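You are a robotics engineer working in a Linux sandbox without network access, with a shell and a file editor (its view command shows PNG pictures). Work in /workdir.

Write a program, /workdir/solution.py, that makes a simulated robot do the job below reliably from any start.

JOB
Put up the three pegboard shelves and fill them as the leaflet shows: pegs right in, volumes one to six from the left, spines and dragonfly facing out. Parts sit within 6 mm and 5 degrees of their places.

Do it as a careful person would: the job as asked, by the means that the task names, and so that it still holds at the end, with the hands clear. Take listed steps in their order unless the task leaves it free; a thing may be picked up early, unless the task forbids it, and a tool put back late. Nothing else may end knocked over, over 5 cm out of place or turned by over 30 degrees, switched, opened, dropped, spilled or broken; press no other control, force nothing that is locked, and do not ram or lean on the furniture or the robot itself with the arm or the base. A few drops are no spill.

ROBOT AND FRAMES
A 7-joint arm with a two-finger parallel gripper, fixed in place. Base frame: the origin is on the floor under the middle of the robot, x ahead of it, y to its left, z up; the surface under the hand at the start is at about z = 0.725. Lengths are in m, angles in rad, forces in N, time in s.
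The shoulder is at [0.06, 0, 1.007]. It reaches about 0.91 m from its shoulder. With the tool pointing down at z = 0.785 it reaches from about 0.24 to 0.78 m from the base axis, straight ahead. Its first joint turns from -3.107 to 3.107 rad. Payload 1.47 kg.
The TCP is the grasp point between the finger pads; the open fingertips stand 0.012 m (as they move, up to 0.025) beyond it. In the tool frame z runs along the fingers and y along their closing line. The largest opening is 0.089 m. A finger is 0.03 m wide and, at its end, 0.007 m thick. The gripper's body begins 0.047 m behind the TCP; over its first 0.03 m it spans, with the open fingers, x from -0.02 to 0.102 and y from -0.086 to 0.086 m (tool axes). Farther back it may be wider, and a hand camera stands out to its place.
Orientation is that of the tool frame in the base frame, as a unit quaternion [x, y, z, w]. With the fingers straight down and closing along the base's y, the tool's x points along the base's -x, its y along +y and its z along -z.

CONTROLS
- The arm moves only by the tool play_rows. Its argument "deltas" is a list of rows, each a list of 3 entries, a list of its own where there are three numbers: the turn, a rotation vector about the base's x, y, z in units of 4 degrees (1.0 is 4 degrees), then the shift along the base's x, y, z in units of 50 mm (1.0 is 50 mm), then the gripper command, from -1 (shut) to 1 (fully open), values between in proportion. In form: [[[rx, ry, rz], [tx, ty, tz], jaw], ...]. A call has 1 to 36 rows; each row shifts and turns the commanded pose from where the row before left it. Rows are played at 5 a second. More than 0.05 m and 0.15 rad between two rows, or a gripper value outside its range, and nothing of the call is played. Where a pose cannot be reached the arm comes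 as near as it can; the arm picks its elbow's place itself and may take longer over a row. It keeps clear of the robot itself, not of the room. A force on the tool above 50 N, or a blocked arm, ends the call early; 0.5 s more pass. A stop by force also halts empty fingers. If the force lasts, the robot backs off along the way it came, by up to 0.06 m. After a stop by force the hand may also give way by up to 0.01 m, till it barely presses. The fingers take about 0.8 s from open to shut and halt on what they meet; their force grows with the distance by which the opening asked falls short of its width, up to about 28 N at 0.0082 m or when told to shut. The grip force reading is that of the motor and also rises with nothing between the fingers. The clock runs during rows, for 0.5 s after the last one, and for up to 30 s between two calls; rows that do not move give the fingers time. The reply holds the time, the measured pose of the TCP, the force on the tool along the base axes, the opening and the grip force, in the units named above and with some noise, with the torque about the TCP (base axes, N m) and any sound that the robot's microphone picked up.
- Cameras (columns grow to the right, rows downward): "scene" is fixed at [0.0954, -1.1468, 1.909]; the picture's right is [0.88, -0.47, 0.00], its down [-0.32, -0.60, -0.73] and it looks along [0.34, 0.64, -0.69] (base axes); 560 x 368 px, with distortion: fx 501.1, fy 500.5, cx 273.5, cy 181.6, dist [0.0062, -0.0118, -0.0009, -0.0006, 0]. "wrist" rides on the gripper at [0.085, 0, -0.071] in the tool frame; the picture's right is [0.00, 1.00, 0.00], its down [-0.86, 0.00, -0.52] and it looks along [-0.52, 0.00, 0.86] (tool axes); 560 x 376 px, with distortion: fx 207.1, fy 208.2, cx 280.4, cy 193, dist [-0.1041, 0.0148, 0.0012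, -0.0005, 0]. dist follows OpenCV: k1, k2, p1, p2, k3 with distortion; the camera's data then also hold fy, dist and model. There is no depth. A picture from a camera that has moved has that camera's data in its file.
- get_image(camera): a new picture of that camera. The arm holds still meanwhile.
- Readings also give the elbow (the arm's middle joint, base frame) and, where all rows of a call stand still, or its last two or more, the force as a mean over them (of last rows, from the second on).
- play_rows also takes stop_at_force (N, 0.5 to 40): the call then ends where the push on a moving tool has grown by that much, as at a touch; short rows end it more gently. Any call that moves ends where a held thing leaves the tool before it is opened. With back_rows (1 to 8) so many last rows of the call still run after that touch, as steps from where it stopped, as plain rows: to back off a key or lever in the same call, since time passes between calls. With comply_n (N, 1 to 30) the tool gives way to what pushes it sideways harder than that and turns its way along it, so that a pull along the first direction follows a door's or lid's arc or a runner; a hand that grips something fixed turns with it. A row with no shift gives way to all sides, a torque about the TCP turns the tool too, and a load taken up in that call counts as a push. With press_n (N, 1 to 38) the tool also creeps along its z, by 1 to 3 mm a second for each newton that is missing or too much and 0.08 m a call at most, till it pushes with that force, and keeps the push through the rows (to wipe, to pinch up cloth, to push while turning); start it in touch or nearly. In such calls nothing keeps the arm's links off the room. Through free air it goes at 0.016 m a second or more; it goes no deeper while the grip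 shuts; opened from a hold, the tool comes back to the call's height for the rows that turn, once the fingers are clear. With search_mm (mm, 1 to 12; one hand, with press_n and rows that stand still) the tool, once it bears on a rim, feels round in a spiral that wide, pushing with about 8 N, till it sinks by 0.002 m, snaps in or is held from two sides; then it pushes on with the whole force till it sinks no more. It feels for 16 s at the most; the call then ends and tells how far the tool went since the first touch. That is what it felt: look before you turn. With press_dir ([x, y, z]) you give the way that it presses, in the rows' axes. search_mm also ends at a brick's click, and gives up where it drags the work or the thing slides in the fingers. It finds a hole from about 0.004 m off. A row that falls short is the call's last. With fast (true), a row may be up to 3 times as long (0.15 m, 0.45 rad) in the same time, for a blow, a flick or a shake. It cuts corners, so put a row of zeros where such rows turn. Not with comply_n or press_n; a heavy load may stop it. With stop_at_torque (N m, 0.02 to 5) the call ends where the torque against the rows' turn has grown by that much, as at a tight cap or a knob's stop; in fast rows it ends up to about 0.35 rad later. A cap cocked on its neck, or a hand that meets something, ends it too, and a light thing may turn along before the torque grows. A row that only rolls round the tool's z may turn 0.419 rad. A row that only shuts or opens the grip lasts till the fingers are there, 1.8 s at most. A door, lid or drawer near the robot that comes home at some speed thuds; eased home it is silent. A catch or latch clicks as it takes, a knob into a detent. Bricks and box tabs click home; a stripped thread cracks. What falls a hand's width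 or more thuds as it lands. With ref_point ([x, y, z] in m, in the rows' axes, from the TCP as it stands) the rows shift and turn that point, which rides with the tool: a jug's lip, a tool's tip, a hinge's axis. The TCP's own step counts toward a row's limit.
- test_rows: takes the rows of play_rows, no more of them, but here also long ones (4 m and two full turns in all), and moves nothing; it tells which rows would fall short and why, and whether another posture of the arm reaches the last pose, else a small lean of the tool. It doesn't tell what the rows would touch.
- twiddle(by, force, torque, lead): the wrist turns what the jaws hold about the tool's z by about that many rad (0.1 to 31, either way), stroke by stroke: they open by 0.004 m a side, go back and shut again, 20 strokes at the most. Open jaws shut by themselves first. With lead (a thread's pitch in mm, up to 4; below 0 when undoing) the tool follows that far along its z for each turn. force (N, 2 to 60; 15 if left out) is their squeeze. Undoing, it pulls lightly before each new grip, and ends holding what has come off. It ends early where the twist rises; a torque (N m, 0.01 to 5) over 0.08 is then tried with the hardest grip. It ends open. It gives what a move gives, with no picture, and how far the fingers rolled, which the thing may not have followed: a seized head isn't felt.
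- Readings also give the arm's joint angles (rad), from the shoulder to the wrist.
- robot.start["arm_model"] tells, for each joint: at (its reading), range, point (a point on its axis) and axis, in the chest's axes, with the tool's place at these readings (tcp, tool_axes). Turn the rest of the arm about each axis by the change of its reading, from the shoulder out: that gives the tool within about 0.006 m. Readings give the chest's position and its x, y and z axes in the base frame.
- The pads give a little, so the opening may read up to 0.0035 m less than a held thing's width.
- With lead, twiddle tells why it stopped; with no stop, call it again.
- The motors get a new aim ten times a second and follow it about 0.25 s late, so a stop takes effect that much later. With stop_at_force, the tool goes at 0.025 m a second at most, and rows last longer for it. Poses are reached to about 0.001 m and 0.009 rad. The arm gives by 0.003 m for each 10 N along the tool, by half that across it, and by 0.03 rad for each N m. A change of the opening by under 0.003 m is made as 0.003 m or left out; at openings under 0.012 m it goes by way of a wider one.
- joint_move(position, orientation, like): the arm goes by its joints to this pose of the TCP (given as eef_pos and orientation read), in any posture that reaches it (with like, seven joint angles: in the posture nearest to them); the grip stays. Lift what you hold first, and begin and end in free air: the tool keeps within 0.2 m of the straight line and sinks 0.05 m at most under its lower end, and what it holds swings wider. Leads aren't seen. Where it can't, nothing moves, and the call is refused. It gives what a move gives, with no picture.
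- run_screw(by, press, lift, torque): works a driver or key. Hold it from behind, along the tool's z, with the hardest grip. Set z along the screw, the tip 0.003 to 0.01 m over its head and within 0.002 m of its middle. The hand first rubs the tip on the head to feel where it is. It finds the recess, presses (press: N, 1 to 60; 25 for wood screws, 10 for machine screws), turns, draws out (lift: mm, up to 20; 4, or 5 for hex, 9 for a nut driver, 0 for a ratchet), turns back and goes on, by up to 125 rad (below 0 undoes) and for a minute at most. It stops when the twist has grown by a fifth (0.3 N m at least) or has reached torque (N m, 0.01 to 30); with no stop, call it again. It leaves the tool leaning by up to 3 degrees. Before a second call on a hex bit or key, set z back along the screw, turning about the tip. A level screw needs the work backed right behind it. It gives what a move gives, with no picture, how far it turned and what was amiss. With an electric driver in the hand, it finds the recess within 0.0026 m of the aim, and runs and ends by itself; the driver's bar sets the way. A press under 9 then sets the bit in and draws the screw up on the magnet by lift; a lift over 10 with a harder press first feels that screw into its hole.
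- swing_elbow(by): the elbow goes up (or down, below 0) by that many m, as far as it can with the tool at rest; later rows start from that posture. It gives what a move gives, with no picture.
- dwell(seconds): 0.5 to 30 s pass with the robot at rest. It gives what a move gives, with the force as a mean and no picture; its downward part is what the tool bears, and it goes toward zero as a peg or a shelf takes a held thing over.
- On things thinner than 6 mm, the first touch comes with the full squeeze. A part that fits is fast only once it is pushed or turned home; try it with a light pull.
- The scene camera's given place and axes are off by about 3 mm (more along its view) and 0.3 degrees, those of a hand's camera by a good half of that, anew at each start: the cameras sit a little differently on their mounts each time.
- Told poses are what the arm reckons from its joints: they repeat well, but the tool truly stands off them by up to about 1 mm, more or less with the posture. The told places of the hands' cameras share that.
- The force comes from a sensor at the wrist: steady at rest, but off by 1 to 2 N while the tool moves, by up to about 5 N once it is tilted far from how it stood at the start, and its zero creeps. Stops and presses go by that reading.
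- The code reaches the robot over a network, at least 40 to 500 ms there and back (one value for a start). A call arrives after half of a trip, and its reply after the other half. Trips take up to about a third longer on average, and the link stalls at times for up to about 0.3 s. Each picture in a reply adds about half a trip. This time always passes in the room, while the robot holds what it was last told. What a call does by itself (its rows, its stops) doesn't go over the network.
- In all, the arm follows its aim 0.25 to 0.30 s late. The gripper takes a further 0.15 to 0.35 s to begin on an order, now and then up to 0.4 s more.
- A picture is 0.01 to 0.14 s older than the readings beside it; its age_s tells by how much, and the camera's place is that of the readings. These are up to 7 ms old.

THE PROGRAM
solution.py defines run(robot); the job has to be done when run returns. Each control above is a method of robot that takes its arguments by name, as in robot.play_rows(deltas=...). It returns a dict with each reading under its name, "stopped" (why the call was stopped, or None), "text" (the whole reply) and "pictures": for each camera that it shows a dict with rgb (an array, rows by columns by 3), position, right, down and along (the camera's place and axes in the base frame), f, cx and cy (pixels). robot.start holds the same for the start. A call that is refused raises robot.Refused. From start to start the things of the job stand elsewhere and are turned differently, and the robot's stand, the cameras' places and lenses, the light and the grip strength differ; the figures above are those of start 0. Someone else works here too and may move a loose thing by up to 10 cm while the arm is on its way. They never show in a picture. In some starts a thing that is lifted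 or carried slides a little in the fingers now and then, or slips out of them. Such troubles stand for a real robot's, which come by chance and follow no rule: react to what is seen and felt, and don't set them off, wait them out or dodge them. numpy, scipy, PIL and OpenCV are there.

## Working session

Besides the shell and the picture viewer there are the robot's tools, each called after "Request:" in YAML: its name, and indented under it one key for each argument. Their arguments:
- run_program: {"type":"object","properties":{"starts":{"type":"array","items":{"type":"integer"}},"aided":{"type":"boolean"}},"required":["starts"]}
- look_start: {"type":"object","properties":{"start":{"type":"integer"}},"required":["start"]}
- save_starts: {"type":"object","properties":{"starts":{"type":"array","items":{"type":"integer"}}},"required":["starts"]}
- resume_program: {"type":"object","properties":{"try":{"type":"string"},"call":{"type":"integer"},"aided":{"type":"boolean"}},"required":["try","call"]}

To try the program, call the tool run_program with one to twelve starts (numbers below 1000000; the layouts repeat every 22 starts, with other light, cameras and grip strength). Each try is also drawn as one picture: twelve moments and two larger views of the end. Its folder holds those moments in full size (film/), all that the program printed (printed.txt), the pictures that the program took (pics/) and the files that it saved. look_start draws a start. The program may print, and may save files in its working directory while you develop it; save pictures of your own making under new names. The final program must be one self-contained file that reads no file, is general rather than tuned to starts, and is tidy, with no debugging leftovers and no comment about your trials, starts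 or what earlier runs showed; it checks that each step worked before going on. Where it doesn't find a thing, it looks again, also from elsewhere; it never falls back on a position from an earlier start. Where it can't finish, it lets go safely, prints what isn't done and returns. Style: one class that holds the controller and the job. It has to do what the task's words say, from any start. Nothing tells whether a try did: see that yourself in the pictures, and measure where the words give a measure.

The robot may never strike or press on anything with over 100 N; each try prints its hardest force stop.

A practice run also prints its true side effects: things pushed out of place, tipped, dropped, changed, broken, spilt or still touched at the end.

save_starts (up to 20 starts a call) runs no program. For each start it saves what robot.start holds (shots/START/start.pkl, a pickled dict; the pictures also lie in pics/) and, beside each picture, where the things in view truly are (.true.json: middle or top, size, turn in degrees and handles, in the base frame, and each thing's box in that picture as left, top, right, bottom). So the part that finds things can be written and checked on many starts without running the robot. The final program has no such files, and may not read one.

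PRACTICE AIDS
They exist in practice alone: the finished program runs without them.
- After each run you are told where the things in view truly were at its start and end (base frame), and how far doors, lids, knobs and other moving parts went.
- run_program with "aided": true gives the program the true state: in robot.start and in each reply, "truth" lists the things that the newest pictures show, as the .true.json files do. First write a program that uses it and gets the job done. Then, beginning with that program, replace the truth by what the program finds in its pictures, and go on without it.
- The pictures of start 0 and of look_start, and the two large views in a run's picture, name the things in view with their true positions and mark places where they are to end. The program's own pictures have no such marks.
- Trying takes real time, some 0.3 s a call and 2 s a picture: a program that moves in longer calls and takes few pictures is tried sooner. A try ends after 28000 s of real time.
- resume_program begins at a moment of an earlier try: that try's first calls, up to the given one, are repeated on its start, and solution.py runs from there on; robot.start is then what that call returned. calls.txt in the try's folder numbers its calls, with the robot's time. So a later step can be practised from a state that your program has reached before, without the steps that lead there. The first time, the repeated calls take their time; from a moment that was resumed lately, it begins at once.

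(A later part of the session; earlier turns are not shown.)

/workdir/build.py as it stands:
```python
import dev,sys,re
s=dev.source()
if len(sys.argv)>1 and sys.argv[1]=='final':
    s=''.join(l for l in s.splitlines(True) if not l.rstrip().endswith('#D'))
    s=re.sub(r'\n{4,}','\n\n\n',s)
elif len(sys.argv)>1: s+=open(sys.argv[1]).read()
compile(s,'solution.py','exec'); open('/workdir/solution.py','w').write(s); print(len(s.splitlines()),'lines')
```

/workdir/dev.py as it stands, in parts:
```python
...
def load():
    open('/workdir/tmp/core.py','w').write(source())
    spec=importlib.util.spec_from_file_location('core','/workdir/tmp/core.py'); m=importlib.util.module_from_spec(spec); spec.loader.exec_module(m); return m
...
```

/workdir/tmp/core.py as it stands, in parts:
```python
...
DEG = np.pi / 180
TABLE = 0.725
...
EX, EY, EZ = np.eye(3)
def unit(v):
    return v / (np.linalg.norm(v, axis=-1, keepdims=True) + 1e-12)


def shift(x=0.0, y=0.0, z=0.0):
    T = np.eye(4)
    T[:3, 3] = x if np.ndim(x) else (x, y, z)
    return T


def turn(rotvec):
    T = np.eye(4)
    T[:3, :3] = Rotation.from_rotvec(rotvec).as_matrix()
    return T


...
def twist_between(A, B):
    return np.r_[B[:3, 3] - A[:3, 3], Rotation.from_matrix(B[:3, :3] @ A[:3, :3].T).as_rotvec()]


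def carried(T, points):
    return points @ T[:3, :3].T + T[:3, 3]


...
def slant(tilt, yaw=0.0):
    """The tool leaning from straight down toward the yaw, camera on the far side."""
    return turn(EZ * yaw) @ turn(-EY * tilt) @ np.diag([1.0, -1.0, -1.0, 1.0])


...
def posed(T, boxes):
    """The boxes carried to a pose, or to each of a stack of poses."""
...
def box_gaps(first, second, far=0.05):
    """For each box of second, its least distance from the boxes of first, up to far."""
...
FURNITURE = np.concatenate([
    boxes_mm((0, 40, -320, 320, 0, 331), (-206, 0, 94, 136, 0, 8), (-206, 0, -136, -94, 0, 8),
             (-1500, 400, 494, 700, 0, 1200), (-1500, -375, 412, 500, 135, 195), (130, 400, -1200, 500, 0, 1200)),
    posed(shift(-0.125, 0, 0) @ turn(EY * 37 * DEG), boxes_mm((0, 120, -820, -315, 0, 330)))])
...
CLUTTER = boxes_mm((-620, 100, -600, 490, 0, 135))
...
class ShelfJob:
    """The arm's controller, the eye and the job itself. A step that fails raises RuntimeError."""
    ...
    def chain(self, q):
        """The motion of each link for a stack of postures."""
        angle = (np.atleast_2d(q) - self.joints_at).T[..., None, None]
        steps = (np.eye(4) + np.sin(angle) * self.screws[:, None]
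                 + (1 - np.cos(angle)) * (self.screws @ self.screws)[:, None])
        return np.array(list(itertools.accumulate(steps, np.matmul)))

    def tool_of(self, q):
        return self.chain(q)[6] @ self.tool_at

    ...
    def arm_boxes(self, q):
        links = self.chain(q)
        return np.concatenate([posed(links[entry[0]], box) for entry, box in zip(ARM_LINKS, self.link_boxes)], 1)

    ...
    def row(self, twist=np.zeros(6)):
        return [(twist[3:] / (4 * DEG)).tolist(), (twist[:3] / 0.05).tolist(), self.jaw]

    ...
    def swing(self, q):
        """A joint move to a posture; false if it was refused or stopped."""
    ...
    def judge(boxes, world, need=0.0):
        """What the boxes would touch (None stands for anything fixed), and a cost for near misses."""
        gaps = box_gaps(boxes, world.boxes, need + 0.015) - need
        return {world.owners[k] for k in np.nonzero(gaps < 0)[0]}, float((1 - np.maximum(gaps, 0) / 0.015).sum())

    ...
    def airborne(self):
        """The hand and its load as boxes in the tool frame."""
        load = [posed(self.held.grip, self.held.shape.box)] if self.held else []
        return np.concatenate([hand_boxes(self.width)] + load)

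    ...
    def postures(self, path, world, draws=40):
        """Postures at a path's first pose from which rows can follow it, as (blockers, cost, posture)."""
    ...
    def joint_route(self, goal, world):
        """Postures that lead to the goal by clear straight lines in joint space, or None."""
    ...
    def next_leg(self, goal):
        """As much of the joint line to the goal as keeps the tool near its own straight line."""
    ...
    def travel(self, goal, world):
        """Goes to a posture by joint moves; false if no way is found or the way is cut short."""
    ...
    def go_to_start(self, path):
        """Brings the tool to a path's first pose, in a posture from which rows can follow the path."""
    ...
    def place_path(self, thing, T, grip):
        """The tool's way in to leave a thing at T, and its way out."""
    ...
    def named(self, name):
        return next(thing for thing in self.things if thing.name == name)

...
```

```bash
cd /workdir && grep -v '^    ' runs/012_start7/log.txt | grep -v -E 'cover|found' | sed -E 's/\[\[.*\]\]//' | cut -c1-200 | tail -n 110
```

```text
374.9 CHECKPOINT peg 3
374.9 plan peg 3 ({'plant'}, 15.0, 0, False)
374.9 CHECKPOINT aside plant
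374.9 aside plant set() 3.3 [ 0.255 -0.721] 0 False
381.8 refit plant [-0.5 -0.3  0.   0.   0.   0. ] 0.35 24 [0.07 0.05] truth oak p [142.8 -23.7 -19. ] yaw 0 tilt 90
385.3 refit plant [0.4 0.5 0.  0.  0.  0. ] 0.42 48 [0.03 0.03] truth oak p [142.4 -24.2 -19. ] yaw 0 tilt 90
395.9 grip plant truth oak p [142. -24. -19.] yaw 30 tilt 90 
400.7 grip plant truth oak p [ 142.3  -24.2 -184.2] yaw 30 tilt 90 
409.3 grip plant truth red p [ 60.9 149.1 -25.5] yaw 9 tilt 0 
416.0 released off [ 0.2 -0.1 -0.1  0.1 -0.1  0.2]
421.4 plan peg 3 (set(), 4.6, 0, False)
429.1 refit peg 3 [-0.  -0.6  0.   0.   0.  -0.2] 0.52 58 [0.05 0.03 0.06] truth oak p [1.3 0.7 0. ] yaw 0 tilt 90
431.6 refit peg 3 [ 0.1 -0.   0.   0.   0.   0.1] 0.59 105 [0.04 0.02 0.04] truth oak p [1.2 0.7 0. ] yaw 0 tilt 90
440.3 grip peg 3 truth oak p [ 1.2 -0.1  0. ] yaw 0 tilt 90 
444.5 grip peg 3 truth oak p [1.7 0.3 0.3] yaw 0 tilt 90 
449.5 grip peg 3 truth oak p [ 1.1 -0.9  0.8] yaw 0 tilt 90 
454.9 peck 0.0 0.0 10.53181578975611
457.8 peg depth 35.93153716650293
457.8 released off [ 0.   0.  -0.5 -0.3 -0.3  0. ]
462.6 refit peg 3 [-1.3 -0.5  0.   0.   0.   0.5] 0.58 53 [0.04 0.03 0.07] truth oak p [ 2.   0.5 -2. ] yaw -1 tilt 92
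471.5 pushed [ 1.8  0.7  0.6 -0.  -0.   0.2]
475.0 refit peg 3 [-2.5 -0.6  0.   0.   0.   0.7] 0.62 55 [0.07 0.05 0.09] truth oak p [ 3.1  0.6 -2. ] yaw -1 tilt 92
475.0 DONE peg 3 [-2.5 -0.6  0.   0.   0.   0.7] truth oak p [ 0.6  0.1 -2. ] yaw 0 tilt 92
475.0 CHECKPOINT peg 4
475.0 plan peg 4 (set(), 4.5, 0, False)
480.5 refit peg 4 [-0.3 -0.8  0.   0.   0.  -0.2] 0.51 58 [0.05 0.03 0.07] truth oak p [1.4 0.8 0. ] yaw 0 tilt 90
482.9 refit peg 4 [ 0.2  0.3  0.   0.   0.  -0. ] 0.57 105 [0.04 0.02 0.04] truth oak p [1.2 0.5 0. ] yaw 0 tilt 90
493.1 grip peg 4 truth oak p [ 1.2  0.5 -0. ] yaw 0 tilt 90 
497.5 grip peg 4 truth oak p [1.4 0.3 0.5] yaw 0 tilt 90 
503.0 grip peg 4 truth oak p [ 1.1 -0.   0.9] yaw 0 tilt 90 
508.6 peck 0.0 0.0 10.672283089698706
511.6 peg depth 35.672094111175014
511.6 released off [-0.3  0.1 -1.  -0.1  0.1  0. ]
515.9 refit peg 4 [-1.  -0.5  0.   0.   0.   0.5] 0.56 53 [0.04 0.03 0.07] truth oak p [ 1.7  0.5 -2. ] yaw -1 tilt 92
524.9 pushed [ 1.7  0.9  0.3 -0.2 -0.1 -0. ]
528.5 refit peg 4 [-2.9 -0.1  0.   0.   0.  -0.1] 0.6 58 [0.07 0.04 0.08] truth oak p [ 3.3  0.1 -2. ] yaw 0 tilt 92
528.5 DONE peg 4 [-2.9 -0.   0.   0.   0.  -0.1] truth oak p [ 0.4  0.1 -2. ] yaw 0 tilt 92
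528.5 CHECKPOINT peg 5
528.5 plan peg 5 (set(), 4.7, 0, False)
535.8 refit peg 5 [-0.  -0.5  0.   0.   0.   0.1] 0.6 57 [0.05 0.03 0.06] truth oak p [1.1 0.5 0. ] yaw 0 tilt 90
538.1 refit peg 5 [ 0.2 -0.   0.   0.   0.  -0.1] 0.65 104 [0.04 0.02 0.03] truth oak p [0.9 0.5 0. ] yaw 0 tilt 90
547.2 grip peg 5 truth oak p [ 0.9 -0.1 -0. ] yaw 0 tilt 90 
551.7 grip peg 5 truth oak p [2.6 0.1 1. ] yaw 0 tilt 90 
557.0 grip peg 5 truth oak p [1.4 0.3 0.9] yaw 0 tilt 90 
562.4 peck 0.0 0.0 10.031520744896739
565.4 peg depth 35.93124192145621
565.4 released off [-0.1 -0.1 -1.1  0.3  0.1  0.1]
569.8 refit peg 5 [-1.2 -0.2  0.   0.   0.   0.3] 0.6 53 [0.03 0.03 0.07] truth oak p [ 1.6  0.4 -1. ] yaw 0 tilt 92
579.7 pushed [ 1.9 -1.5 -0.6 -0.1  0.5 -0.4]
583.8 refit peg 5 [-2.2  0.4  0.   0.   0.  -0.1] 0.56 55 [0.06 0.05 0.09] truth oak p [ 2.6 -0.2 -2. ] yaw 0 tilt 92
583.8 DONE peg 5 [-2.2  0.3  0.   0.   0.  -0. ] truth oak p [ 0.4  0.1 -2. ] yaw 0 tilt 92
583.8 CHECKPOINT peg 6
583.8 plan peg 6 (set(), 3.8, 0, False)
592.5 refit peg 6 [-0.2 -0.6  0.   0.   0.   0.3] 0.54 57 [0.04 0.03 0.07] truth oak p [1.3 0.  0. ] yaw -1 tilt 90
596.2 refit peg 6 [ 0.2 -0.2  0.   0.   0.  -0.3] 0.59 102 [0.04 0.02 0.04] truth oak p [1.2 0.2 0. ] yaw 0 tilt 90
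605.1 grip peg 6 truth oak p [ 1.2 -0.3  1. ] yaw 0 tilt 90 
609.5 grip peg 6 truth oak p [1.7 0.  1. ] yaw 0 tilt 90 
618.9 grip peg 6 truth oak p [ 0.5 -0.3  0.6] yaw 0 tilt 90 
623.2 peck 0.0 0.0 9.861082201026868
626.2 peg depth 35.76071389300684
626.2 released off [-0.2 -0.2 -1.4  0.1 -0.2  0.3]
630.4 refit peg 6 [-0.9 -0.3  0.   0.   0.   0.2] 0.59 53 [0.03 0.03 0.07] truth oak p [ 1.4  0.6 -2. ] yaw 0 tilt 92
640.0 pushed [ 2.   0.4  0.7  0.2 -0.1 -0.2]
643.4 refit peg 6 [-2.3  0.2  0.   0.   0.   0. ] 0.58 55 [0.06 0.05 0.09] truth oak p [ 2.6  0.1 -2. ] yaw 0 tilt 92
643.4 DONE peg 6 [-2.3 -0.   0.   0.   0.   0.3] truth oak p [ 0.3  0.1 -2. ] yaw 0 tilt 92
643.4 CHECKPOINT long board
643.4 plan long board (set(), 4.1, 0, False)
649.7 refit long board [-0.4  0.4  0.  -0.   0.  -0.2] 0.53 114 [0.02 0.06 0.02] truth long  [ 1.1 -0.7 -0.5] yaw 0 tilt 90
652.8 refit long board [ 0.2 -0.3  0.   0.   0.   0.1] 0.53 216 [0.01 0.05 0.01] truth long  [ 0.9 -0.4 -0.5] yaw 0 tilt 90
663.8 grip long board truth long  [ 0.3 -0.4  0.5] yaw -39 tilt 90 
668.5 grip long board truth long  [ 0.5  0.4 -0.1] yaw 24 tilt 106 
680.0 grip long board truth long  [ 0.1 -0.4  0.4] yaw 0 tilt 2 
689.0 released off [ 1.5  0.   0.1  0.  -0.   0.1]
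693.2 refit long board [ 3.4  4.6  0.  -0.   0.  -1.7] 0.69 65 [0.22 1.12 0.24] truth long  [-3.4 -4.5  0.1] yaw 2 tilt 2
693.2 DONE long board [ 4.9  4.6  0.  -0.   0.  -1.6] truth long  [1.5 0.1 0.1] yaw 0 tilt 2
693.2 CHECKPOINT left board
693.2 plan left board ({'volume 5'}, 11.6, 0, False)
693.2 CHECKPOINT aside volume 5
693.2 aside volume 5 set() 3.4 [ 0.254 -0.421] 0 False
699.2 refit volume 5 [-1.5 -0.1  0.   0.   0.   0.1] 0.52 93 [0.04 0.02 0.07] truth teal  [3.3 0.3 0. ] yaw 0 tilt 0
702.6 refit volume 5 [ 2.8 -0.1  0.   0.   0.  -0.1] 0.62 201 [0.03 0.01 0.03] truth teal  [0.5 0.4 0. ] yaw 0 tilt 0
712.9 grip volume 5 truth teal  [ 0.5 -0.1 -0. ] yaw 0 tilt 0 
717.4 grip volume 5 truth teal  [ 0.3 -0.4  0.6] yaw 0 tilt 1 
725.8 grip volume 5 truth teal  [-0.4 -0.3 -0.3] yaw 0 tilt 1 
730.6 released off [ 0.6 -0.5  0.1  0.2 -0.3 -0.2]
736.8 plan left board (set(), 1.4, 0, False)
742.9 refit left board [ 0.6 -0.4  0.  -0.   0.  -0.3] 0.5 67 [0.07 0.02 0.05] truth short [ 0.4  0.  -0.5] yaw 0 tilt 90
746.6 refit left board [-0.2 -0.   0.  -0.   0.   0.1] 0.49 156 [0.03 0.01 0.03] truth short [ 0.6  0.  -0.5] yaw 0 tilt 90
756.2 grip left board truth short [ 0.6 -0.4  0.5] yaw 14 tilt 90 
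760.4 grip left board truth short [ 1.3 -0.3 -0.3] yaw 0 tilt 90 
768.9 grip left board truth short [-0.3  1.   0. ] yaw 0 tilt 2 
778.0 released off [ 1.8  0.8  0.2  0.1 -0.   0. ]
782.2 refit left board [-0.3  0.3  0.  -0.   0.  -0.3] 0.68 37 [0.15 0.13 0.19] truth short [0.3 1.  0.1] yaw 0 tilt 2
782.2 DONE left board [ 1.5  1.1  0.  -0.   0.  -0.3] truth short [1.7 2.1 0.1] yaw 0 tilt 2
782.2 CHECKPOINT right board
782.2 plan right board (set(), 1.6, 0, False)
790.2 refit right board [-1.2 -0.1  0.   0.   0.   0.2] 0.5 67 [0.07 0.02 0.05] truth short [ 1.9 -0.5 -0.5] yaw 0 tilt 90
793.7 refit right board [ 0.8 -0.4  0.   0.   0.   0.2] 0.44 160 [0.03 0.01 0.03] truth short [ 1.1 -0.2 -0.5] yaw 0 tilt 90
803.6 grip right board truth short [1.1 0.2 0.5] yaw 26 tilt 90 
807.9 grip right board truth short [ 1.6 -0.4 -0. ] yaw -44 tilt 90 
818.2 grip right board truth short [ 0.3  1.1 -0. ] yaw 0 tilt 2 
827.6 released off [ 1.6 -0.3  0.2 -0.2  0.1  0.1]
830.9 refit right board [2.5 2.4 0.  0.  0.  1.8] 0.63 35 [0.18 0.16 0.22] truth short [-2.8 -1.   0.1] yaw -2 tilt 2
830.9 DONE right board [4.1 2.1 0.  0.  0.  1.9] truth short [1.3 1.1 0.1] yaw 0 tilt 2
830.9 CHECKPOINT left bookend
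830.9 plan left bookend (set(), 5.3, 0, False)
838.0 refit left bookend [-2.1 -2.5  0.   0.   0.  -1. ] 0.4 38 [0.05 0.05 0.25] truth cream [-56.9 -89.   25. ] yaw -9 tilt 0
841.7 refit left bookend [-0.   0.6  0.   0.   0.   0.5] 0.45 80 [0.02 0.02 0.12] truth cream [-56.8 -89.7  25. ] yaw -9 tilt 0
852.4 grip left bookend truth cream [-57.1 -90.   25. ] yaw -9 tilt 0 
857.1 grip left bookend truth cream [ -57.3  -88.8 -141.4] yaw -9 tilt 0 
```

```bash
cd /workdir && tail -n 22 runs/012_start7/log.txt | cut -c1-260; echo; tail -n 22 runs/012_start8/log.txt | cut -c1-260; grep -c refused runs/012_start*/log.txt; grep -c swing runs/012_start*/log.txt; ls runs/012_start7; tail -5 runs/012_start7/calls.txt | cut -c1-400
```

```text
    840.5 play 4 {} [0.5424, -0.3568, 0.8186] [0.379, 0.773, -0.984, 2.075, 2.381, 0.387, -1.815] F [-0.3, 0.1, 0.2] w 0.0544 0.0 
    841.7 play 1 {} [0.5421, -0.3565, 0.8195] [0.374, 0.763, -0.977, 2.073, 2.347, 0.377, -1.805] F [0.2, 0.2, 0.1] w 0.0544 0.1 
841.7 refit left bookend [-0.   0.6  0.   0.   0.   0.5] 0.45 80 [0.02 0.02 0.12] truth cream [-56.8 -89.7  25. ] yaw -9 tilt 0
    843.5 play 1 {} [0.5428, -0.3554, 0.8184] [0.372, 0.763, -0.976, 2.073, 2.351, 0.384, -1.803] F [0.1, -0.1, -0.1] w 0.0544 0.1 
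    844.6 play 1 {} [0.5434, -0.3563, 0.8195] [0.375, 0.766, -0.984, 2.077, 2.363, 0.398, -1.819] F [-0.1, 0.0, 0.2] w 0.0544 0.1 
    847.7 play 9 {'stop_at_force': 8} [0.5425, -0.3567, 0.769] [0.349, 0.916, -0.953, 2.058, 2.512, 0.487, -1.868] F [-0.1, 0.1, 0.6] w 0.0544 0.1 
    848.9 play 1 {} [0.5424, -0.3565, 0.7687] [0.351, 0.916, -0.953, 2.058, 2.513, 0.487, -1.868] F [0.1, 0.3, 0.5] w 0.0544 0.1 
    851.1 play 1 {} [0.5426, -0.3556, 0.7688] [0.353, 0.915, -0.951, 2.056, 2.505, 0.478, -1.859] F [0.4, 0.5, 0.1] w 0.0387 28.1 
    852.4 play 2 {} [0.5426, -0.3555, 0.7688] [0.353, 0.915, -0.951, 2.056, 2.506, 0.478, -1.859] F [-0.5, 0.2, 0.1] w 0.0387 27.7 
852.4 grip left bookend truth cream [-57.1 -90.   25. ] yaw -9 tilt 0 [[0.66913, 0.0, 0.74314, 0.0054], [0.0, -1.0, 0.0, -0.001], [0.74314, 0.0, -0.66913, 0.01167]]
    855.2 play 6 {} [0.5423, -0.3558, 0.8188] [0.374, 0.761, -0.979, 2.077, 2.353, 0.389, -1.813] F [-0.1, 0.5, -3.6] w 0.0387 27.5 
    857.1 play 4 {} [0.5429, -0.3567, 0.9352] [0.424, 0.398, -0.986, 2.105, 1.81, 0.138, -1.492] F [0.0, 0.3, -3.1] w 0.0387 27.3 
857.1 grip left bookend truth cream [ -57.3  -88.8 -141.4] yaw -9 tilt 0 [[0.66913, 0.0, 0.74314, 0.0054], [0.0, -1.0, 0.0, -0.001], [0.74314, 0.0, -0.66913, 0.01167]]
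    860.6 swing like [ 1.07 -0.21 -1.15  2.08  0.88 -0.18 -0.48] off 0.02 [0.6598, -0.1725, 1.1885] [1.047, -0.204, -1.129, 2.079, 0.89, -0.175, -0.473] F [0.2, 0.4, -3.1] w 0.0387 27.5 
860.6 refused it found no way there; nothing moved
860.6 refused it found no way there; nothing moved
860.6 refused it found no way there; nothing moved
860.6 refused it found no way there; nothing moved
860.6 refused it found no way there; nothing moved
860.6 refused it found no way there; nothing moved
860.6 refused it found no way there; nothing moved
860.6 refused it found no way there; nothing moved

537.3 refit peg 5 [-0.2 -0.1  0.   0.   0.   0.2] 0.6 58 [0.05 0.03 0.06] truth oak p [1.2 0.3 0. ] yaw 0 tilt 90
    539.5 play 4 {} [0.5312, -0.1396, 0.8088] [-0.079, 0.628, -0.492, 2.588, -0.618, -1.14, 0.265] F [-0.3, -0.8, 0.9] w 0.0345 0.1 
    540.6 play 1 {} [0.5321, -0.1369, 0.8089] [-0.072, 0.627, -0.489, 2.592, -0.611, -1.136, 0.264] F [-0.4, -0.7, 1.0] w 0.0345 0.0 
540.6 refit peg 5 [ 0.3 -0.2  0.   0.   0.   0. ] 0.63 103 [0.04 0.02 0.04] truth oak p [0.9 0.5 0. ] yaw 0 tilt 90
    542.3 play 1 {} [0.5321, -0.1387, 0.809] [-0.082, 0.628, -0.492, 2.583, -0.63, -1.138, 0.265] F [-0.2, -0.8, 0.9] w 0.0345 0.1 
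    543.4 play 1 {} [0.532, -0.1387, 0.8089] [-0.077, 0.627, -0.489, 2.588, -0.614, -1.136, 0.265] F [-0.4, -0.8, 0.9] w 0.0345 0.0 
    546.2 play 9 {'stop_at_force': 8} [0.5322, -0.1386, 0.7594] [-0.108, 0.831, -0.419, 2.512, -0.518, -1.257, 0.222] F [-0.3, -0.8, 1.0] w 0.0345 0.0 
    547.3 play 1 {} [0.5319, -0.1387, 0.7591] [-0.11, 0.826, -0.421, 2.512, -0.529, -1.246, 0.229] F [-0.2, -0.8, 0.8] w 0.0345 0.0 
    549.0 play 1 {} [0.532, -0.1387, 0.7593] [-0.11, 0.826, -0.421, 2.512, -0.529, -1.246, 0.229] F [0.0, -0.9, 0.9] w 0.0189 28.0 
    550.3 play 2 {} [0.532, -0.1387, 0.7593] [-0.11, 0.826, -0.421, 2.512, -0.529, -1.246, 0.229] F [-0.1, -0.8, 0.9] w 0.0189 27.6 
550.3 grip peg 5 truth oak p [ 0.9 -0.3  0. ] yaw 0 tilt 90 [[0.55919, 0.0, 0.82904, -0.00143], [0.0, -1.0, 0.0, 0.0], [0.82904, 0.0, -0.55919, 0.02163]]
    552.7 play 5 {} [0.5319, -0.1382, 0.8092] [-0.091, 0.621, -0.473, 2.59, -0.613, -1.129, 0.255] F [-0.2, -0.7, 0.5] w 0.0189 27.3 
    554.4 play 4 {} [0.532, -0.1386, 0.912] [-0.089, 0.173, -0.545, 2.653, -0.857, -0.778, 0.384] F [-0.3, -0.8, 0.4] w 0.0189 27.6 
554.4 grip peg 5 truth oak p [ 0.9 -0.4  0.3] yaw 0 tilt 90 [[0.55919, 0.0, 0.82904, -0.00143], [0.0, -1.0, 0.0, 0.0], [0.82904, 0.0, -0.55919, 0.02163]]
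554.4 refused it found no way there; nothing moved
554.4 refused it found no way there; nothing moved
554.4 refused it found no way there; nothing moved
554.4 refused it found no way there; nothing moved
554.4 refused it found no way there; nothing moved
554.4 refused it found no way there; nothing moved
554.4 refused it found no way there; nothing moved
554.4 refused it found no way there; nothing moved
runs/012_start7/log.txt:17
runs/012_start8/log.txt:14
runs/012_start7/log.txt:51
runs/012_start8/log.txt:32
calls.txt
film
film.png
log.txt
pics
printed.txt
solution.py
states.pkl
484 852.8 s get_image
485 855.2 s play_rows
486 857.1 s play_rows
487 857.5 s get_image
488 860.6 s joint_move
```

```bash
cd /workdir && for r in 012_start7 012_start8 009_start0; do grep -B1 -A1 refused runs/$r/log.txt | uniq | sed -E 's/ F .*//; s/  +/ /g' | cut -c1-200 | head -40; done; grep -c refused runs/008_start*/log.txt 2>/dev/null | head -20; cat dev.py resume.py
```

```text
 201.6 swing like [ 0.33 -0.41 -0.13 2.09 -1.63 0.31 2.3 ] off 0.04 [0.591, 0.0936, 1.3031] [0.293, -0.405, -0.105, 2.093, -1.609, 0.298, 2.283]
201.6 refused it found no way there; nothing moved
 205.5 swing like [ 0.51 0.22 -1.11 2.06 0.11 0.56 0.29] off 0.01 [0.5419, -0.3225, 0.9731] [0.504, 0.215, -1.103, 2.063, 0.096, 0.555, 0.297]
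--
 294.6 swing like [ 0.11 -0.24 0.5 2.81 -0.41 -0.32 0.74] off 0.05 [0.4119, 0.3022, 0.9372] [0.136, -0.237, 0.485, 2.81, -0.367, -0.316, 0.705]
294.6 refused it found no way there; nothing moved
 298.4 swing like [-0.06 -0.57 0.58 2.31 -1.07 -0.01 1.66] off 0.02 [0.4564, 0.3439, 1.225] [-0.087, -0.586, 0.6, 2.32, -1.054, -0.026, 1.655]
--
609.5 grip peg 6 truth oak p [1.7 0. 1. ] yaw 0 tilt 90 [[0.55919, 0.0, 0.82904, -0.00067], [0.0, -1.0, 0.0, 0.0], [0.82904, 0.0, -0.55919, 0.02178]]
609.5 refused it found no way there; nothing moved
 614.0 swing like [-0.87 -0.23 0.29 2.72 -0.61 -0.47 -0.06] off 0.04 [0.5202, -0.1816, 1.0103] [-0.831, -0.227, 0.255, 2.719, -0.6, -0.466, -0.073]
--
 860.6 swing like [ 1.07 -0.21 -1.15 2.08 0.88 -0.18 -0.48] off 0.02 [0.6598, -0.1725, 1.1885] [1.047, -0.204, -1.129, 2.079, 0.89, -0.175, -0.473]
860.6 refused it found no way there; nothing moved
297.5 grip peg 1 truth oak p [ 1.2 -0.2 0.6] yaw 0 tilt 90 [[0.66913, 0.0, 0.74314, 0.00128], [0.0, -1.0, 0.0, 0.0], [0.74314, 0.0, -0.66913, 0.02121]]
297.5 refused it found no way there; nothing moved
 304.3 swing like [-0.04 0.23 0.45 2.11 -1.57 0.37 1.77] off 0.02 [0.6198, 0.2299, 0.9295] [-0.023, 0.232, 0.436, 2.108, -1.573, 0.36, 1.777]
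--
554.4 grip peg 5 truth oak p [ 0.9 -0.4 0.3] yaw 0 tilt 90 [[0.55919, 0.0, 0.82904, -0.00143], [0.0, -1.0, 0.0, 0.0], [0.82904, 0.0, -0.55919, 0.02163]]
554.4 refused it found no way there; nothing moved
 175.2 swing like [-0.47 -0.5 0. 1.25 0.05 0.72 0.15] off 0.01 [0.345, -0.1371, 1.6955] [-0.456, -0.503, -0.002, 1.241, 0.038, 0.728, 0.166]
175.2 refused it found no way there; nothing moved
 177.5 swing like [-0.92 0.05 -0.08 1.55 0.04 0.82 0.03] off 0.11 [0.4071, -0.5277, 1.2308] [-0.812, 0.052, -0.192, 1.545, 0.056, 0.827, 0.021]
--
 250.9 play 3 {} [0.5352, 0.1105, 0.9125] [0.653, 0.038, -0.108, 2.621, 0.998, -0.473, -0.55]
250.9 refused it found no way there; nothing moved
 253.2 swing like [ 1.17 0.17 -0.84 2.13 0.75 -0.11 -0.54] off 0.03 [0.6794, 0.1494, 1.0586] [1.141, 0.166, -0.81, 2.131, 0.745, -0.113, -0.534]
--
445.7 plan peg 4 (set(), np.float64(6.8))
445.7 refused it found no way there; nothing moved
 449.6 swing like [ 0.21 -0.64 -0.59 2.96 -0.92 0.1 0.48] off 0.02 [0.4326, -0.0378, 0.93] [0.19, -0.634, -0.579, 2.969, -0.923, 0.089, 0.489]
--
508.0 plan peg 5 (set(), np.float64(4.5))
508.0 refused it found no way there; nothing moved
 510.7 swing like [ 0.28 -0.57 -0.37 2.77 2.16 -0.12 -2.34] off 0.1 [0.4203, -0.088, 0.9305] [0.26, -0.574, -0.337, 2.789, 2.077, -0.115, -2.236]
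import glob,json,numpy as np,cv2,importlib.util,sys,os,pickle,warnings
from types import SimpleNamespace as Record
import viz
DY={}
for d,l in {0:(0,1,14,19,21),.05:(2,4,7,9,13),-.05:(5,6,8,10,11,12,15,16,18),-.1:(3,17,20)}.items():
    for s in l: DY[s]=d
def source():
    parts=sorted(glob.glob('/workdir/src/[a-z]_*.py'))
    return ''.join(open(p).read()+('\n\n' if p.endswith('a_head.py') else '' if 'z_' in p or p==parts[-2] else '\n') for p in parts)
def load():
    open('/workdir/tmp/core.py','w').write(source())
    spec=importlib.util.spec_from_file_location('core','/workdir/tmp/core.py'); m=importlib.util.module_from_spec(spec); spec.loader.exec_module(m); return m
C=load()
CAM=np.eye(4); a=np.radians(31.2); CAM[:3,:3]=np.array([[0,1,0],[-np.cos(a),0,-np.sin(a)],[-np.sin(a),0,np.cos(a)]]).T; CAM[:3,3]=[0.0845,0,-0.0706]
def job(start=0):
    st=pickle.load(open(f'/workdir/shots/{start%22}/start.pkl','rb'))
    j=C.ShelfJob(Record(start=st)); j.log=lambda *a:None
    return j
def view(j,f,width=0.0889):
    p=viz.load(f); told=np.eye(4); told[:3]=np.array([p[k] for k in ('right','down','along','position')]).T
    j.T=told@C.inverse(CAM); j.width=width
    v=j.view_from(p); v.rgb=p['rgb']; v.file=f
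    return v
def draw(j,v,items,k=2,screens=()):
    im=cv2.resize(v.rgb,None,fx=k,fy=k,interpolation=cv2.INTER_CUBIC)
    for edges,T,col in items:
        pk=j.edge_peaks(edges,T,v,screens,0.003)
        if pk:
            for u in (j.project(v,pk.points)+0.5)*k-0.5: cv2.circle(im,(int(round(u[0])),int(round(u[1]))),1 if k>2 else 0,col,-1)
    return im
def truth(s):
    return json.load(open(f'/workdir/shots/{s%22}/pics/000_scene.true.json'))['things']
"""python resume.py RUNFOLDER LABEL[#n] [extra code file]: builds solution.py that starts from a checkpoint; prints the call number"""
import sys,pickle,base64,re,subprocess,zlib
run,label=sys.argv[1:3]
n=0
if '#' in label: label,n=label.split('#'); n=int(n)
S=[]
with open(f'runs/{run}/states.pkl','rb') as f:
    while True:
        try: S.append(pickle.load(f))
        except EOFError: break
t,_,state=[x for x in S if x[1]==label][n]
for th in state['things']: th.shape=None
blob=base64.b64encode(zlib.compress(pickle.dumps(state))).decode()
extra=open(sys.argv[3]).read() if len(sys.argv)>3 else 'def go(job):\n    job.work()\n'
open('tmp/tail.py','w').write(f'''

{extra}

def run(robot):
    import pickle, base64, zlib
    np.set_printoptions(suppress=True, linewidth=200)
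    job = ShelfJob.__new__(ShelfJob)
    job.__dict__.update(pickle.loads(zlib.decompress(base64.b64decode({blob!r}))))
    job.robot, job.masks = robot, {{}}
    for thing in job.things:
        thing.shape = KINDS[thing.kind]
    job.note(robot.play_rows(deltas=[job.row()]))
    go(job)
''')
subprocess.run(['python','build.py','tmp/tail.py'])
print('time',t)
lines=open(f'runs/{run}/calls.txt').read().splitlines()
print('call',[l for l in lines if float(l.split()[1])<=t+0.3][-1])
```

```bash
cd /workdir && cat > tmp/exp_jm.py <<'EOF'


def run(robot):
    import pickle
    job = ShelfJob(robot)
    job.log = lambda *a: None
    job.board = shift(0.815, 0, TABLE)
    job.fixed = np.concatenate([job.fixed, posed(job.board, np.concatenate([FURNITURE, CLUTTER]))])
    world = job.world()
    rng = np.random.default_rng(1)
    data = []
    while len(data) < 260:
        T = shift(rng.uniform(0.35, 0.72), rng.uniform(-0.5, 0.3), rng.uniform(0.9, 1.15)) @ slant(rng.uniform(0, 90) * DEG, rng.uniform(-40, 40) * DEG) @ turn(EZ * rng.choice([0, 0, 0, 90, -90, 180]) * DEG)
        if job.judge(posed(T, job.airborne()), world, 0.015)[0]:
            continue
        found = job.postures([T], world, 60)
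        if not found:
            continue
        q = found[rng.integers(min(len(found), 12))][2]
        route = job.joint_route(q, world)
        if not route:
            continue
        for via in route:
            q0 = job.q.copy()
            leg = job.next_leg(via) if rng.random() < 0.7 else via
            ok = job.swing(leg)
            data.append((q0, leg, ok, job.q.copy(), job.stopped))
            if not ok or not np.allclose(leg, via):
                break
    pickle.dump(data, open('jm.pkl', 'wb'))
    print(sum(d[2] for d in data), len(data))
EOF
python build.py tmp/exp_jm.py
```

```text
1570 lines
```

Request:
run_program:
  starts: [0]

```text
start 0: the program ran to its end; ended at 797 s after 260 calls; force stops 0; side effects: none; picture: runs/013_start0/film.png
truly, at the start (base frame, m): oak peg middle [0.55, 0.108, 0.746], turned -90.0 degrees; oak peg middle [0.55, 0.062, 0.746], turned -90.0 degrees; short walnut board middle [0.54, -0.225, 0.783], turned 0.0 degrees; oak peg middle [0.55, 0.012, 0.746], turned -90.0 degrees; oak peg middle [0.55, -0.038, 0.746], turned -90.0 degrees; long walnut board middle [0.66, -0.33, 0.783], turned -90.0 degrees; oak peg middle [0.55, -0.088, 0.746], turned -90.0 degrees; oak peg middle [0.55, -0.142, 0.746], turned -90.0 degrees; short walnut board middle [0.54, -0.295, 0.783], turned 0.0 degrees; blue pocket volume middle [0.635, 0.259, 0.79], turned -91.0 degrees; green pocket volume middle [0.75, 0.36, 0.79], turned -71.0 degrees; red pocket volume middle [0.597, 0.164, 0.79], turned -87.0 degrees; cream pocket volume middle [0.568, 0.312, 0.79], turned -102.0 degrees; teal pocket volume middle [0.545, 0.208, 0.79], turned -88.0 degrees; brown pocket volume middle [0.625,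 0.412, 0.79], turned -99.0 degrees; small black bookend middle [0.467, 0.432, 0.765], turned -43.0 degrees
truly, at the end (base frame, m): oak peg middle [0.55, 0.108, 0.746], turned -90.0 degrees; oak peg middle [0.55, 0.062, 0.746], turned -90.0 degrees; short walnut board middle [0.54, -0.225, 0.783], turned 0.0 degrees; oak peg middle [0.55, 0.012, 0.746], turned -90.0 degrees; oak peg middle [0.55, -0.038, 0.746], turned -90.0 degrees; long walnut board middle [0.66, -0.33, 0.783], turned -90.0 degrees; oak peg middle [0.55, -0.088, 0.746], turned -90.0 degrees; oak peg middle [0.55, -0.142, 0.746], turned -90.0 degrees; short walnut board middle [0.54, -0.295, 0.783], turned 0.0 degrees; blue pocket volume middle [0.635, 0.259, 0.79], turned -91.0 degrees; green pocket volume middle [0.75, 0.36, 0.79], turned -71.0 degrees; red pocket volume middle [0.597, 0.164, 0.79], turned -87.0 degrees; cream pocket volume middle [0.568, 0.312, 0.79], turned -102.0 degrees; teal pocket volume middle [0.545, 0.208, 0.79], turned -88.0 degrees; brown pocket volume middle [0.625, 0.412, 0.79], turned -99.0 degrees; small black bookend middle [0.467, 0.432, 0.765], turned -43.0 degrees
258 260
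```

```bash
cd /workdir && cat > tmp/an_jm.py <<'EOF'
import sys; sys.path.insert(0,'/workdir')
import pickle,numpy as np,dev
C=dev.C; np.set_printoptions(suppress=True,linewidth=200,precision=2)
j=dev.job(0)
D=pickle.load(open('runs/013_start0/jm.pkl','rb'))
rows=[]
for q0,q1,ok,qe,st in D:
    L=np.linspace(q0,q1,30); P=j.tool_of(L)[:,:3,3]
    a,b=P[0],P[-1]; d=C.unit(b-a); t=np.clip((P-a)@d,0,np.linalg.norm(b-a)); dev_=np.linalg.norm(P-a-t[:,None]*d,axis=1).max()
    sink=min(a[2],b[2])-P[:,2].min()
    rows.append((ok,dev_,sink,np.abs(q1-q0).max(),np.abs(q1-qe).max()))
    if not ok or np.abs(q1-qe).max()>0.3: print(ok,q0,q1,qe,a,b,'dev %.3f sink %.3f'%(dev_,sink),st)
rows=np.array(rows); print(rows[rows[:,0]==1].max(0)); print(np.sort(rows[:,1])[-10:],np.sort(rows[:,2])[-10:]); print(np.percentile(rows[rows[:,0]==1,4],[50,90,99]))
EOF
python tmp/an_jm.py
```

```text
True [-0.67 -0.15 -0.34  2.1   0.61  1.15 -1.66] [ 0.43 -0.01 -0.38  2.35 -2.37  0.55 -2.13] [-0.02 -0.01  0.06  2.35 -2.36  0.55 -2.13] [ 0.4  -0.32  1.04] [ 0.62 -0.02  0.97] dev 0.077 sink 0.000 None
False [-0.67 -0.32  0.44  2.37  1.85  0.58 -1.36] [-0.58 -0.68  0.39  2.34  0.24  1.02  0.01] [-0.67 -0.32  0.44  2.37  1.85  0.58 -1.36] [ 0.59 -0.05  1.09] [ 0.45 -0.04  1.1 ] dev 0.056 sink 0.000 None
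True [ 0.33  0.07  0.35  1.49 -0.13  1.5  -0.63] [-0.68  0.01  0.09  1.69  0.28  1.2   1.28] [-0.29  0.01 -0.3   1.7   0.28  1.2   1.28] [0.48 0.29 1.14] [ 0.54 -0.25  1.12] dev 0.078 sink 0.000 None
True [-0.14 -0.41  0.3   2.57 -0.23 -0.07  1.03] [-0.21  0.46  0.17  2.25  0.62 -1.13  1.26] [-0.97  0.87  1.16  2.16  0.51 -1.42  0.66] [0.56 0.11 1.1 ] [ 0.65 -0.18  1.01] dev 0.069 sink 0.000 None
False [-0.7   0.34 -0.4   1.85  0.6   0.91  0.06] [-0.7  -0.83  0.43  2.78 -0.2   0.16  0.59] [-0.7   0.34 -0.4   1.85  0.6   0.91  0.06] [ 0.4  -0.47  0.91] [ 0.46 -0.13  1.1 ] dev 0.046 sink 0.000 None
True [ 0.5  -0.   -0.27  2.06 -2.42  0.06 -0.7 ] [-0.37 -0.01 -0.12  2.01 -0.59  0.61 -0.59] [ 0.09 -0.01 -0.58  2.01 -0.6   0.61 -0.58] [0.63 0.17 1.05] [ 0.56 -0.32  1.07] dev 0.097 sink 0.000 None
[1.   0.28 0.06 4.99 0.98]
[0.16 0.17 0.17 0.17 0.18 0.19 0.2  0.22 0.24 0.28] [0.02 0.03 0.03 0.03 0.03 0.03 0.03 0.04 0.06 0.06]
[0.03 0.12 0.41]
```

```bash
cd /workdir && cat > tmp/an_jm2.py <<'EOF'
import sys; sys.path.insert(0,'/workdir')
import pickle,numpy as np,dev
C=dev.C; np.set_printoptions(suppress=True,linewidth=200,precision=2)
def state(run,label):
    S=[]
    with open(f'runs/{run}/states.pkl','rb') as f:
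        while True:
            try: S.append(pickle.load(f))
            except EOFError: break
    j=dev.job(0); j.__dict__.update([s for s in S if s[1]==label][-1][2]); return j
for run,name,q,w,grip in (('012_start7','left bookend',[1.047,-0.204,-1.129,2.079,0.89,-0.175,-0.473],.0387,[[0.66913, 0.0, 0.74314, 0.0054], [0.0, -1.0, 0.0, -0.001], [0.74314, 0.0, -0.66913, 0.01167]]),
   ('012_start8','peg 5',[-0.089, 0.173, -0.545, 2.653, -0.857, -0.778, 0.384],.0189,[[0.55919, 0.0, 0.82904, -0.00143], [0.0, -1.0, 0.0, 0.0], [0.82904, 0.0, -0.55919, 0.02163]])):
    j=state(run,name); th=j.named(name); j.q=np.array(q); j.T=j.tool_of(j.q)[0]; j.width=j.held_width=w
    th.grip=np.vstack([grip,[0,0,0,1]]); j.held=th
    def swing(g):
        W=j.world(); L=np.linspace(j.q,g,20)
        P=j.tool_of(L)
        gh=[C.box_gaps(C.posed(T,j.airborne()),W.boxes,0.2).min() for T in P]
        ga=[C.box_gaps(b,W.boxes,0.2).min() for b in j.arm_boxes(L)]
        print(g,P[-1,:3,3],'hand',np.round(np.array([gh[0],min(gh),gh[-1]])*1000),'arm',np.round(np.array([ga[0],min(ga),ga[-1]])*1000),'sink',round(P[[0,-1],2,3].min()-P[:,2,3].min(),3))
        return False
    j.swing=swing; j.move=lambda *a,**k:print('move')
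    a,b=j.place_path(th,th.goal,th.grip)
    print(run,j.q,j.T[:3,3],j.T[:3,2])
    try: j.go_to_start(a+b)
    except RuntimeError as e: print(e)
EOF
python tmp/an_jm2.py
```

```text
012_start7 [ 1.05 -0.2  -1.13  2.08  0.89 -0.17 -0.47] [ 0.66 -0.17  1.19] [ 0.94 -0.15 -0.32]
[ 1.35  0.37 -1.12  2.4  -0.11 -0.26  0.52] [0.63 0.14 0.93] hand [144.  71.  71.] arm [200. 180. 180.] sink 0.0
[ 1.36  0.38 -1.15  2.4  -0.18 -0.26  0.59] [0.63 0.14 0.93] hand [144.  71.  71.] arm [200. 181. 181.] sink 0.0
[ 1.36  0.38 -1.15  2.4  -0.19 -0.26  0.6 ] [0.63 0.14 0.93] hand [144.  71.  71.] arm [200. 182. 182.] sink 0.0
[ 1.36  0.38 -1.15  2.4  -0.2  -0.26  0.61] [0.63 0.14 0.93] hand [144.  71.  71.] arm [200. 181. 181.] sink 0.0
[ 1.36  0.38 -1.15  2.4  -0.2  -0.26  0.61] [0.63 0.14 0.93] hand [144.  71.  71.] arm [200. 181. 181.] sink 0.0
[ 1.37  0.39 -1.17  2.39 -0.24 -0.27  0.65] [0.63 0.14 0.93] hand [144.  71.  71.] arm [200. 175. 175.] sink 0.0
[ 1.37  0.39 -1.17  2.39 -0.26 -0.27  0.67] [0.63 0.14 0.93] hand [144.  71.  71.] arm [200. 174. 174.] sink 0.0
[ 1.33  0.36 -1.07  2.4   0.04 -0.26  0.39] [0.63 0.14 0.93] hand [144.  71.  71.] arm [200. 183. 183.] sink 0.0
found no way there
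012_start8 [-0.09  0.17 -0.55  2.65 -0.86 -0.78  0.38] [ 0.53 -0.14  0.91] [ 0.83 -0.   -0.56]
[-0.01  0.16 -0.52  2.27  0.9   0.07 -1.2 ] [ 0.53 -0.33  0.93] hand [107.  44.  44.] arm [ 71.  71. 187.] sink 0.0
[-0.04  0.16 -0.48  2.27  0.9   0.07 -1.2 ] [ 0.53 -0.33  0.93] hand [107.  45.  45.] arm [ 71.  71. 187.] sink 0.0
[ 0.15  0.18 -0.69  2.27  0.92  0.1  -1.2 ] [ 0.53 -0.33  0.93] hand [107.  39.  39.] arm [ 71.  71. 186.] sink 0.0
[-0.06  0.15 -0.47  2.27  0.9   0.06 -1.2 ] [ 0.53 -0.33  0.93] hand [107.  45.  45.] arm [ 71.  71. 187.] sink 0.0
[-0.09  0.15 -0.43  2.27  0.9   0.06 -1.2 ] [ 0.54 -0.33  0.93] hand [107.  45.  45.] arm [ 71.  71. 187.] sink 0.0
[-0.09  0.15 -0.43  2.27  0.9   0.06 -1.2 ] [ 0.54 -0.33  0.93] hand [107.  46.  46.] arm [ 71.  71. 187.] sink 0.0
[ 0.18  0.18 -0.73  2.27  0.92  0.11 -1.2 ] [ 0.53 -0.33  0.93] hand [107.  37.  37.] arm [ 71.  71. 186.] sink 0.0
[-0.12  0.15 -0.4   2.27  0.89  0.05 -1.2 ] [ 0.54 -0.33  0.93] hand [107.  46.  46.] arm [ 71.  71. 187.] sink 0.0
found no way there
```

```bash
cd /workdir && cat > tmp/exp_jm.py <<'EOF'


def run(robot):
    np.set_printoptions(suppress=True, precision=2, linewidth=200)
    job = ShelfJob(robot)
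    job.log = lambda *a: None
    job.board = shift(0.815, 0, TABLE)
    job.fixed = np.concatenate([job.fixed, posed(job.board, np.concatenate([FURNITURE, CLUTTER]))])
    world = job.world()
    rng = np.random.default_rng(1)
    cases = [([1.047,-0.204,-1.129,2.079,0.89,-0.175,-0.473], [1.36,0.38,-1.15,2.4,-0.2,-0.26,0.61]),
             ([-0.089, 0.0, -0.545, 2.653, -0.857, -0.778, 0.384], [-0.09,0.15,-0.43,2.27,0.9,0.06,-1.2]),
             ([-0.67,-0.32,0.44,2.37,1.85,0.58,-1.36], [-0.58,-0.68,0.39,2.34,0.24,1.02,0.01]),
             ([-0.7,0.34,-0.4,1.85,0.6,0.91,0.06], [-0.7,-0.83,0.43,2.78,-0.2,0.16,0.59])]
    for a, b in cases:
        a, b = np.array(a), np.array(b)
        for _ in range(3):
            if job.travel(a, world):
                break
        print('at', job.q, np.abs(job.q - a).max())
        for k in range(6):
            g = b + (k > 0) * rng.normal(0, 0.03, 7)
            ok = job.swing(g)
            print('   ', k, ok, np.abs(job.q - g).max())
            if ok:
                break
        else:
            for share in (0.25, 0.5, 0.75, 0.9, 1):
                print('    share', share, job.swing(a + share * (b - a)))
            T = job.tool_of(b)[0]
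            way = twist_between(job.T, T)
            print(robot.test_rows(deltas=[job.row(way / 10)] * 10)['text'][:500])
EOF
python build.py tmp/exp_jm.py
```

```text
1571 lines
```

Request:
run_program:
  starts: [0]
  aided: true

```text
start 0: the program ran to its end; ended at 23 s after 21 calls; force stops 0; side effects: none; picture: runs/014_start0/film.png
truly, at the start (base frame, m): oak peg middle [0.55, 0.108, 0.746], turned -90.0 degrees; oak peg middle [0.55, 0.062, 0.746], turned -90.0 degrees; short walnut board middle [0.54, -0.225, 0.783], turned 0.0 degrees; oak peg middle [0.55, 0.012, 0.746], turned -90.0 degrees; oak peg middle [0.55, -0.038, 0.746], turned -90.0 degrees; long walnut board middle [0.66, -0.33, 0.783], turned -90.0 degrees; oak peg middle [0.55, -0.088, 0.746], turned -90.0 degrees; oak peg middle [0.55, -0.142, 0.746], turned -90.0 degrees; short walnut board middle [0.54, -0.295, 0.783], turned 0.0 degrees; blue pocket volume middle [0.635, 0.259, 0.79], turned -91.0 degrees; green pocket volume middle [0.75, 0.36, 0.79], turned -71.0 degrees; red pocket volume middle [0.597, 0.164, 0.79], turned -87.0 degrees; cream pocket volume middle [0.568, 0.312, 0.79], turned -102.0 degrees; teal pocket volume middle [0.545, 0.208, 0.79], turned -88.0 degrees; brown pocket volume middle [0.625, 0.412, 0.79], turned -99.0 degrees; small black bookend middle [0.467, 0.432, 0.765], turned -43.0 degrees
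truly, at the end (base frame, m): oak peg middle [0.55, 0.108, 0.746], turned -90.0 degrees; oak peg middle [0.55, 0.062, 0.746], turned -90.0 degrees; short walnut board middle [0.54, -0.225, 0.783], turned 0.0 degrees; oak peg middle [0.55, 0.012, 0.746], turned -90.0 degrees; oak peg middle [0.55, -0.038, 0.746], turned -90.0 degrees; long walnut board middle [0.66, -0.33, 0.783], turned -90.0 degrees; oak peg middle [0.55, -0.088, 0.746], turned -90.0 degrees; oak peg middle [0.55, -0.142, 0.746], turned -90.0 degrees; short walnut board middle [0.54, -0.295, 0.783], turned 0.0 degrees; blue pocket volume middle [0.635, 0.259, 0.79], turned -91.0 degrees; green pocket volume middle [0.75, 0.36, 0.79], turned -71.0 degrees; red pocket volume middle [0.597, 0.164, 0.79], turned -87.0 degrees; teal pocket volume middle [0.545, 0.208, 0.79], turned -88.0 degrees; brown pocket volume middle [0.625, 0.412, 0.79], turned -99.0 degrees; small black bookend middle [0.467, 0.432, 0.765], turned -43.0 degrees; small black bookend middle [0.725, 0.175, 0.765], turned 5.0 degrees
at [ 1.06 -0.21 -1.14  2.09  0.84 -0.18 -0.42] 0.05400000000000005
    0 True 0.10400000000000001
at [ 0.01 -0.01 -0.64  2.66 -0.85 -0.77  0.38] 0.094
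    0 True 0.064
at [-0.63 -0.32  0.41  2.37  1.85  0.56 -1.36] 0.040000000000000036
    0 False 1.612
    1 True 0.005201729459173854
at [-0.71  0.34 -0.39  1.84  0.61  0.92  0.05] 0.010000000000000009
    0 False 1.174
    1 False 1.189420191150624
    2 False 1.2023425486918233
    3 False 1.164374550863003
    4 False 1.1746019036384645
    5 False 1.1680124640145875
    share 0.25 True
    share 0.5 True
    share 0.75 True
    share 0.9 False
    share 1 False
every row is in reach
```

```bash
cd /workdir && cat >> tmp/an_jm.py <<'EOF'
print('---')
E=[]
for q0,q1,ok,qe,st in D:
    q=qe if ok else q1
    e=C.carried(j.chain(q)[3,0],j.points[3]); E.append((e[0],e[1],e[2],ok,*q))
E=np.array(E); print(E[np.argsort(E[:,0])[:14]])
print(E[np.argsort(-E[:,7])[:6]])
print(j.limits)
EOF
python tmp/an_jm.py | sed -n '/---/,$p'
```

```text
---
[[-0.15 -0.07  1.2   1.    0.3  -1.02 -0.01  2.79 -0.69  1.05  1.23]
 [-0.14 -0.03  1.23  1.    0.19 -0.92  0.23  2.57  0.    1.04  0.41]
 [-0.13 -0.09  1.22  1.    0.39 -0.93 -0.2   2.8  -0.45  1.01 -0.7 ]
 [-0.09  0.    1.26  1.   -0.03 -0.71 -0.09  1.92  1.34  0.12  0.28]
 [-0.09  0.03  1.26  1.   -0.07 -0.71  0.35  2.4   0.09  1.23  0.61]
 [-0.09 -0.1   1.24  1.    0.52 -0.83 -0.32  2.73 -1.47  0.82 -0.15]
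 [-0.09 -0.    1.27  1.    0.06 -0.69  0.08  3.    2.54  0.78  0.48]
 [-0.09  0.02  1.27  1.   -0.24 -0.68 -0.36  2.56  0.1   1.02 -2.59]
 [-0.08  0.05  1.26  1.   -0.38 -0.72 -0.07  2.05 -0.08  1.06 -1.39]
 [-0.07  0.14  1.24  0.   -0.7  -0.83  0.43  2.78 -0.2   0.16  0.59]
 [-0.06  0.08  1.27  1.   -0.68 -0.68 -0.26  2.81  1.24  1.31 -2.1 ]
 [-0.06 -0.14  1.24  1.    0.95 -0.84  0.24  2.96  1.39 -0.76 -0.93]
 [-0.06 -0.04  1.28  1.    0.35 -0.6   0.07  2.15  0.02  1.48  1.76]
 [-0.06 -0.02  1.28  1.    0.15 -0.58 -0.07  2.66 -0.17  0.77 -2.76]]
[[-0.09 -0.    1.27  1.    0.06 -0.69  0.08  3.    2.54  0.78  0.48]
 [-0.06 -0.14  1.24  1.    0.95 -0.84  0.24  2.96  1.39 -0.76 -0.93]
 [ 0.02 -0.03  1.3   1.    0.52 -0.33 -0.23  2.91 -2.08  1.19  2.61]
 [-0.06  0.08  1.27  1.   -0.68 -0.68 -0.26  2.81  1.24  1.31 -2.1 ]
 [-0.13 -0.09  1.22  1.    0.39 -0.93 -0.2   2.8  -0.45  1.01 -0.7 ]
 [-0.02 -0.03  1.29  1.    0.28 -0.46 -0.1   2.8  -1.32  0.3   1.56]]
[[-3.05 -2.02 -3.05 -0.05 -3.05 -1.66 -3.05]
 [ 3.05  2.06  3.05  3.16  3.05  3.11  3.05]]
```

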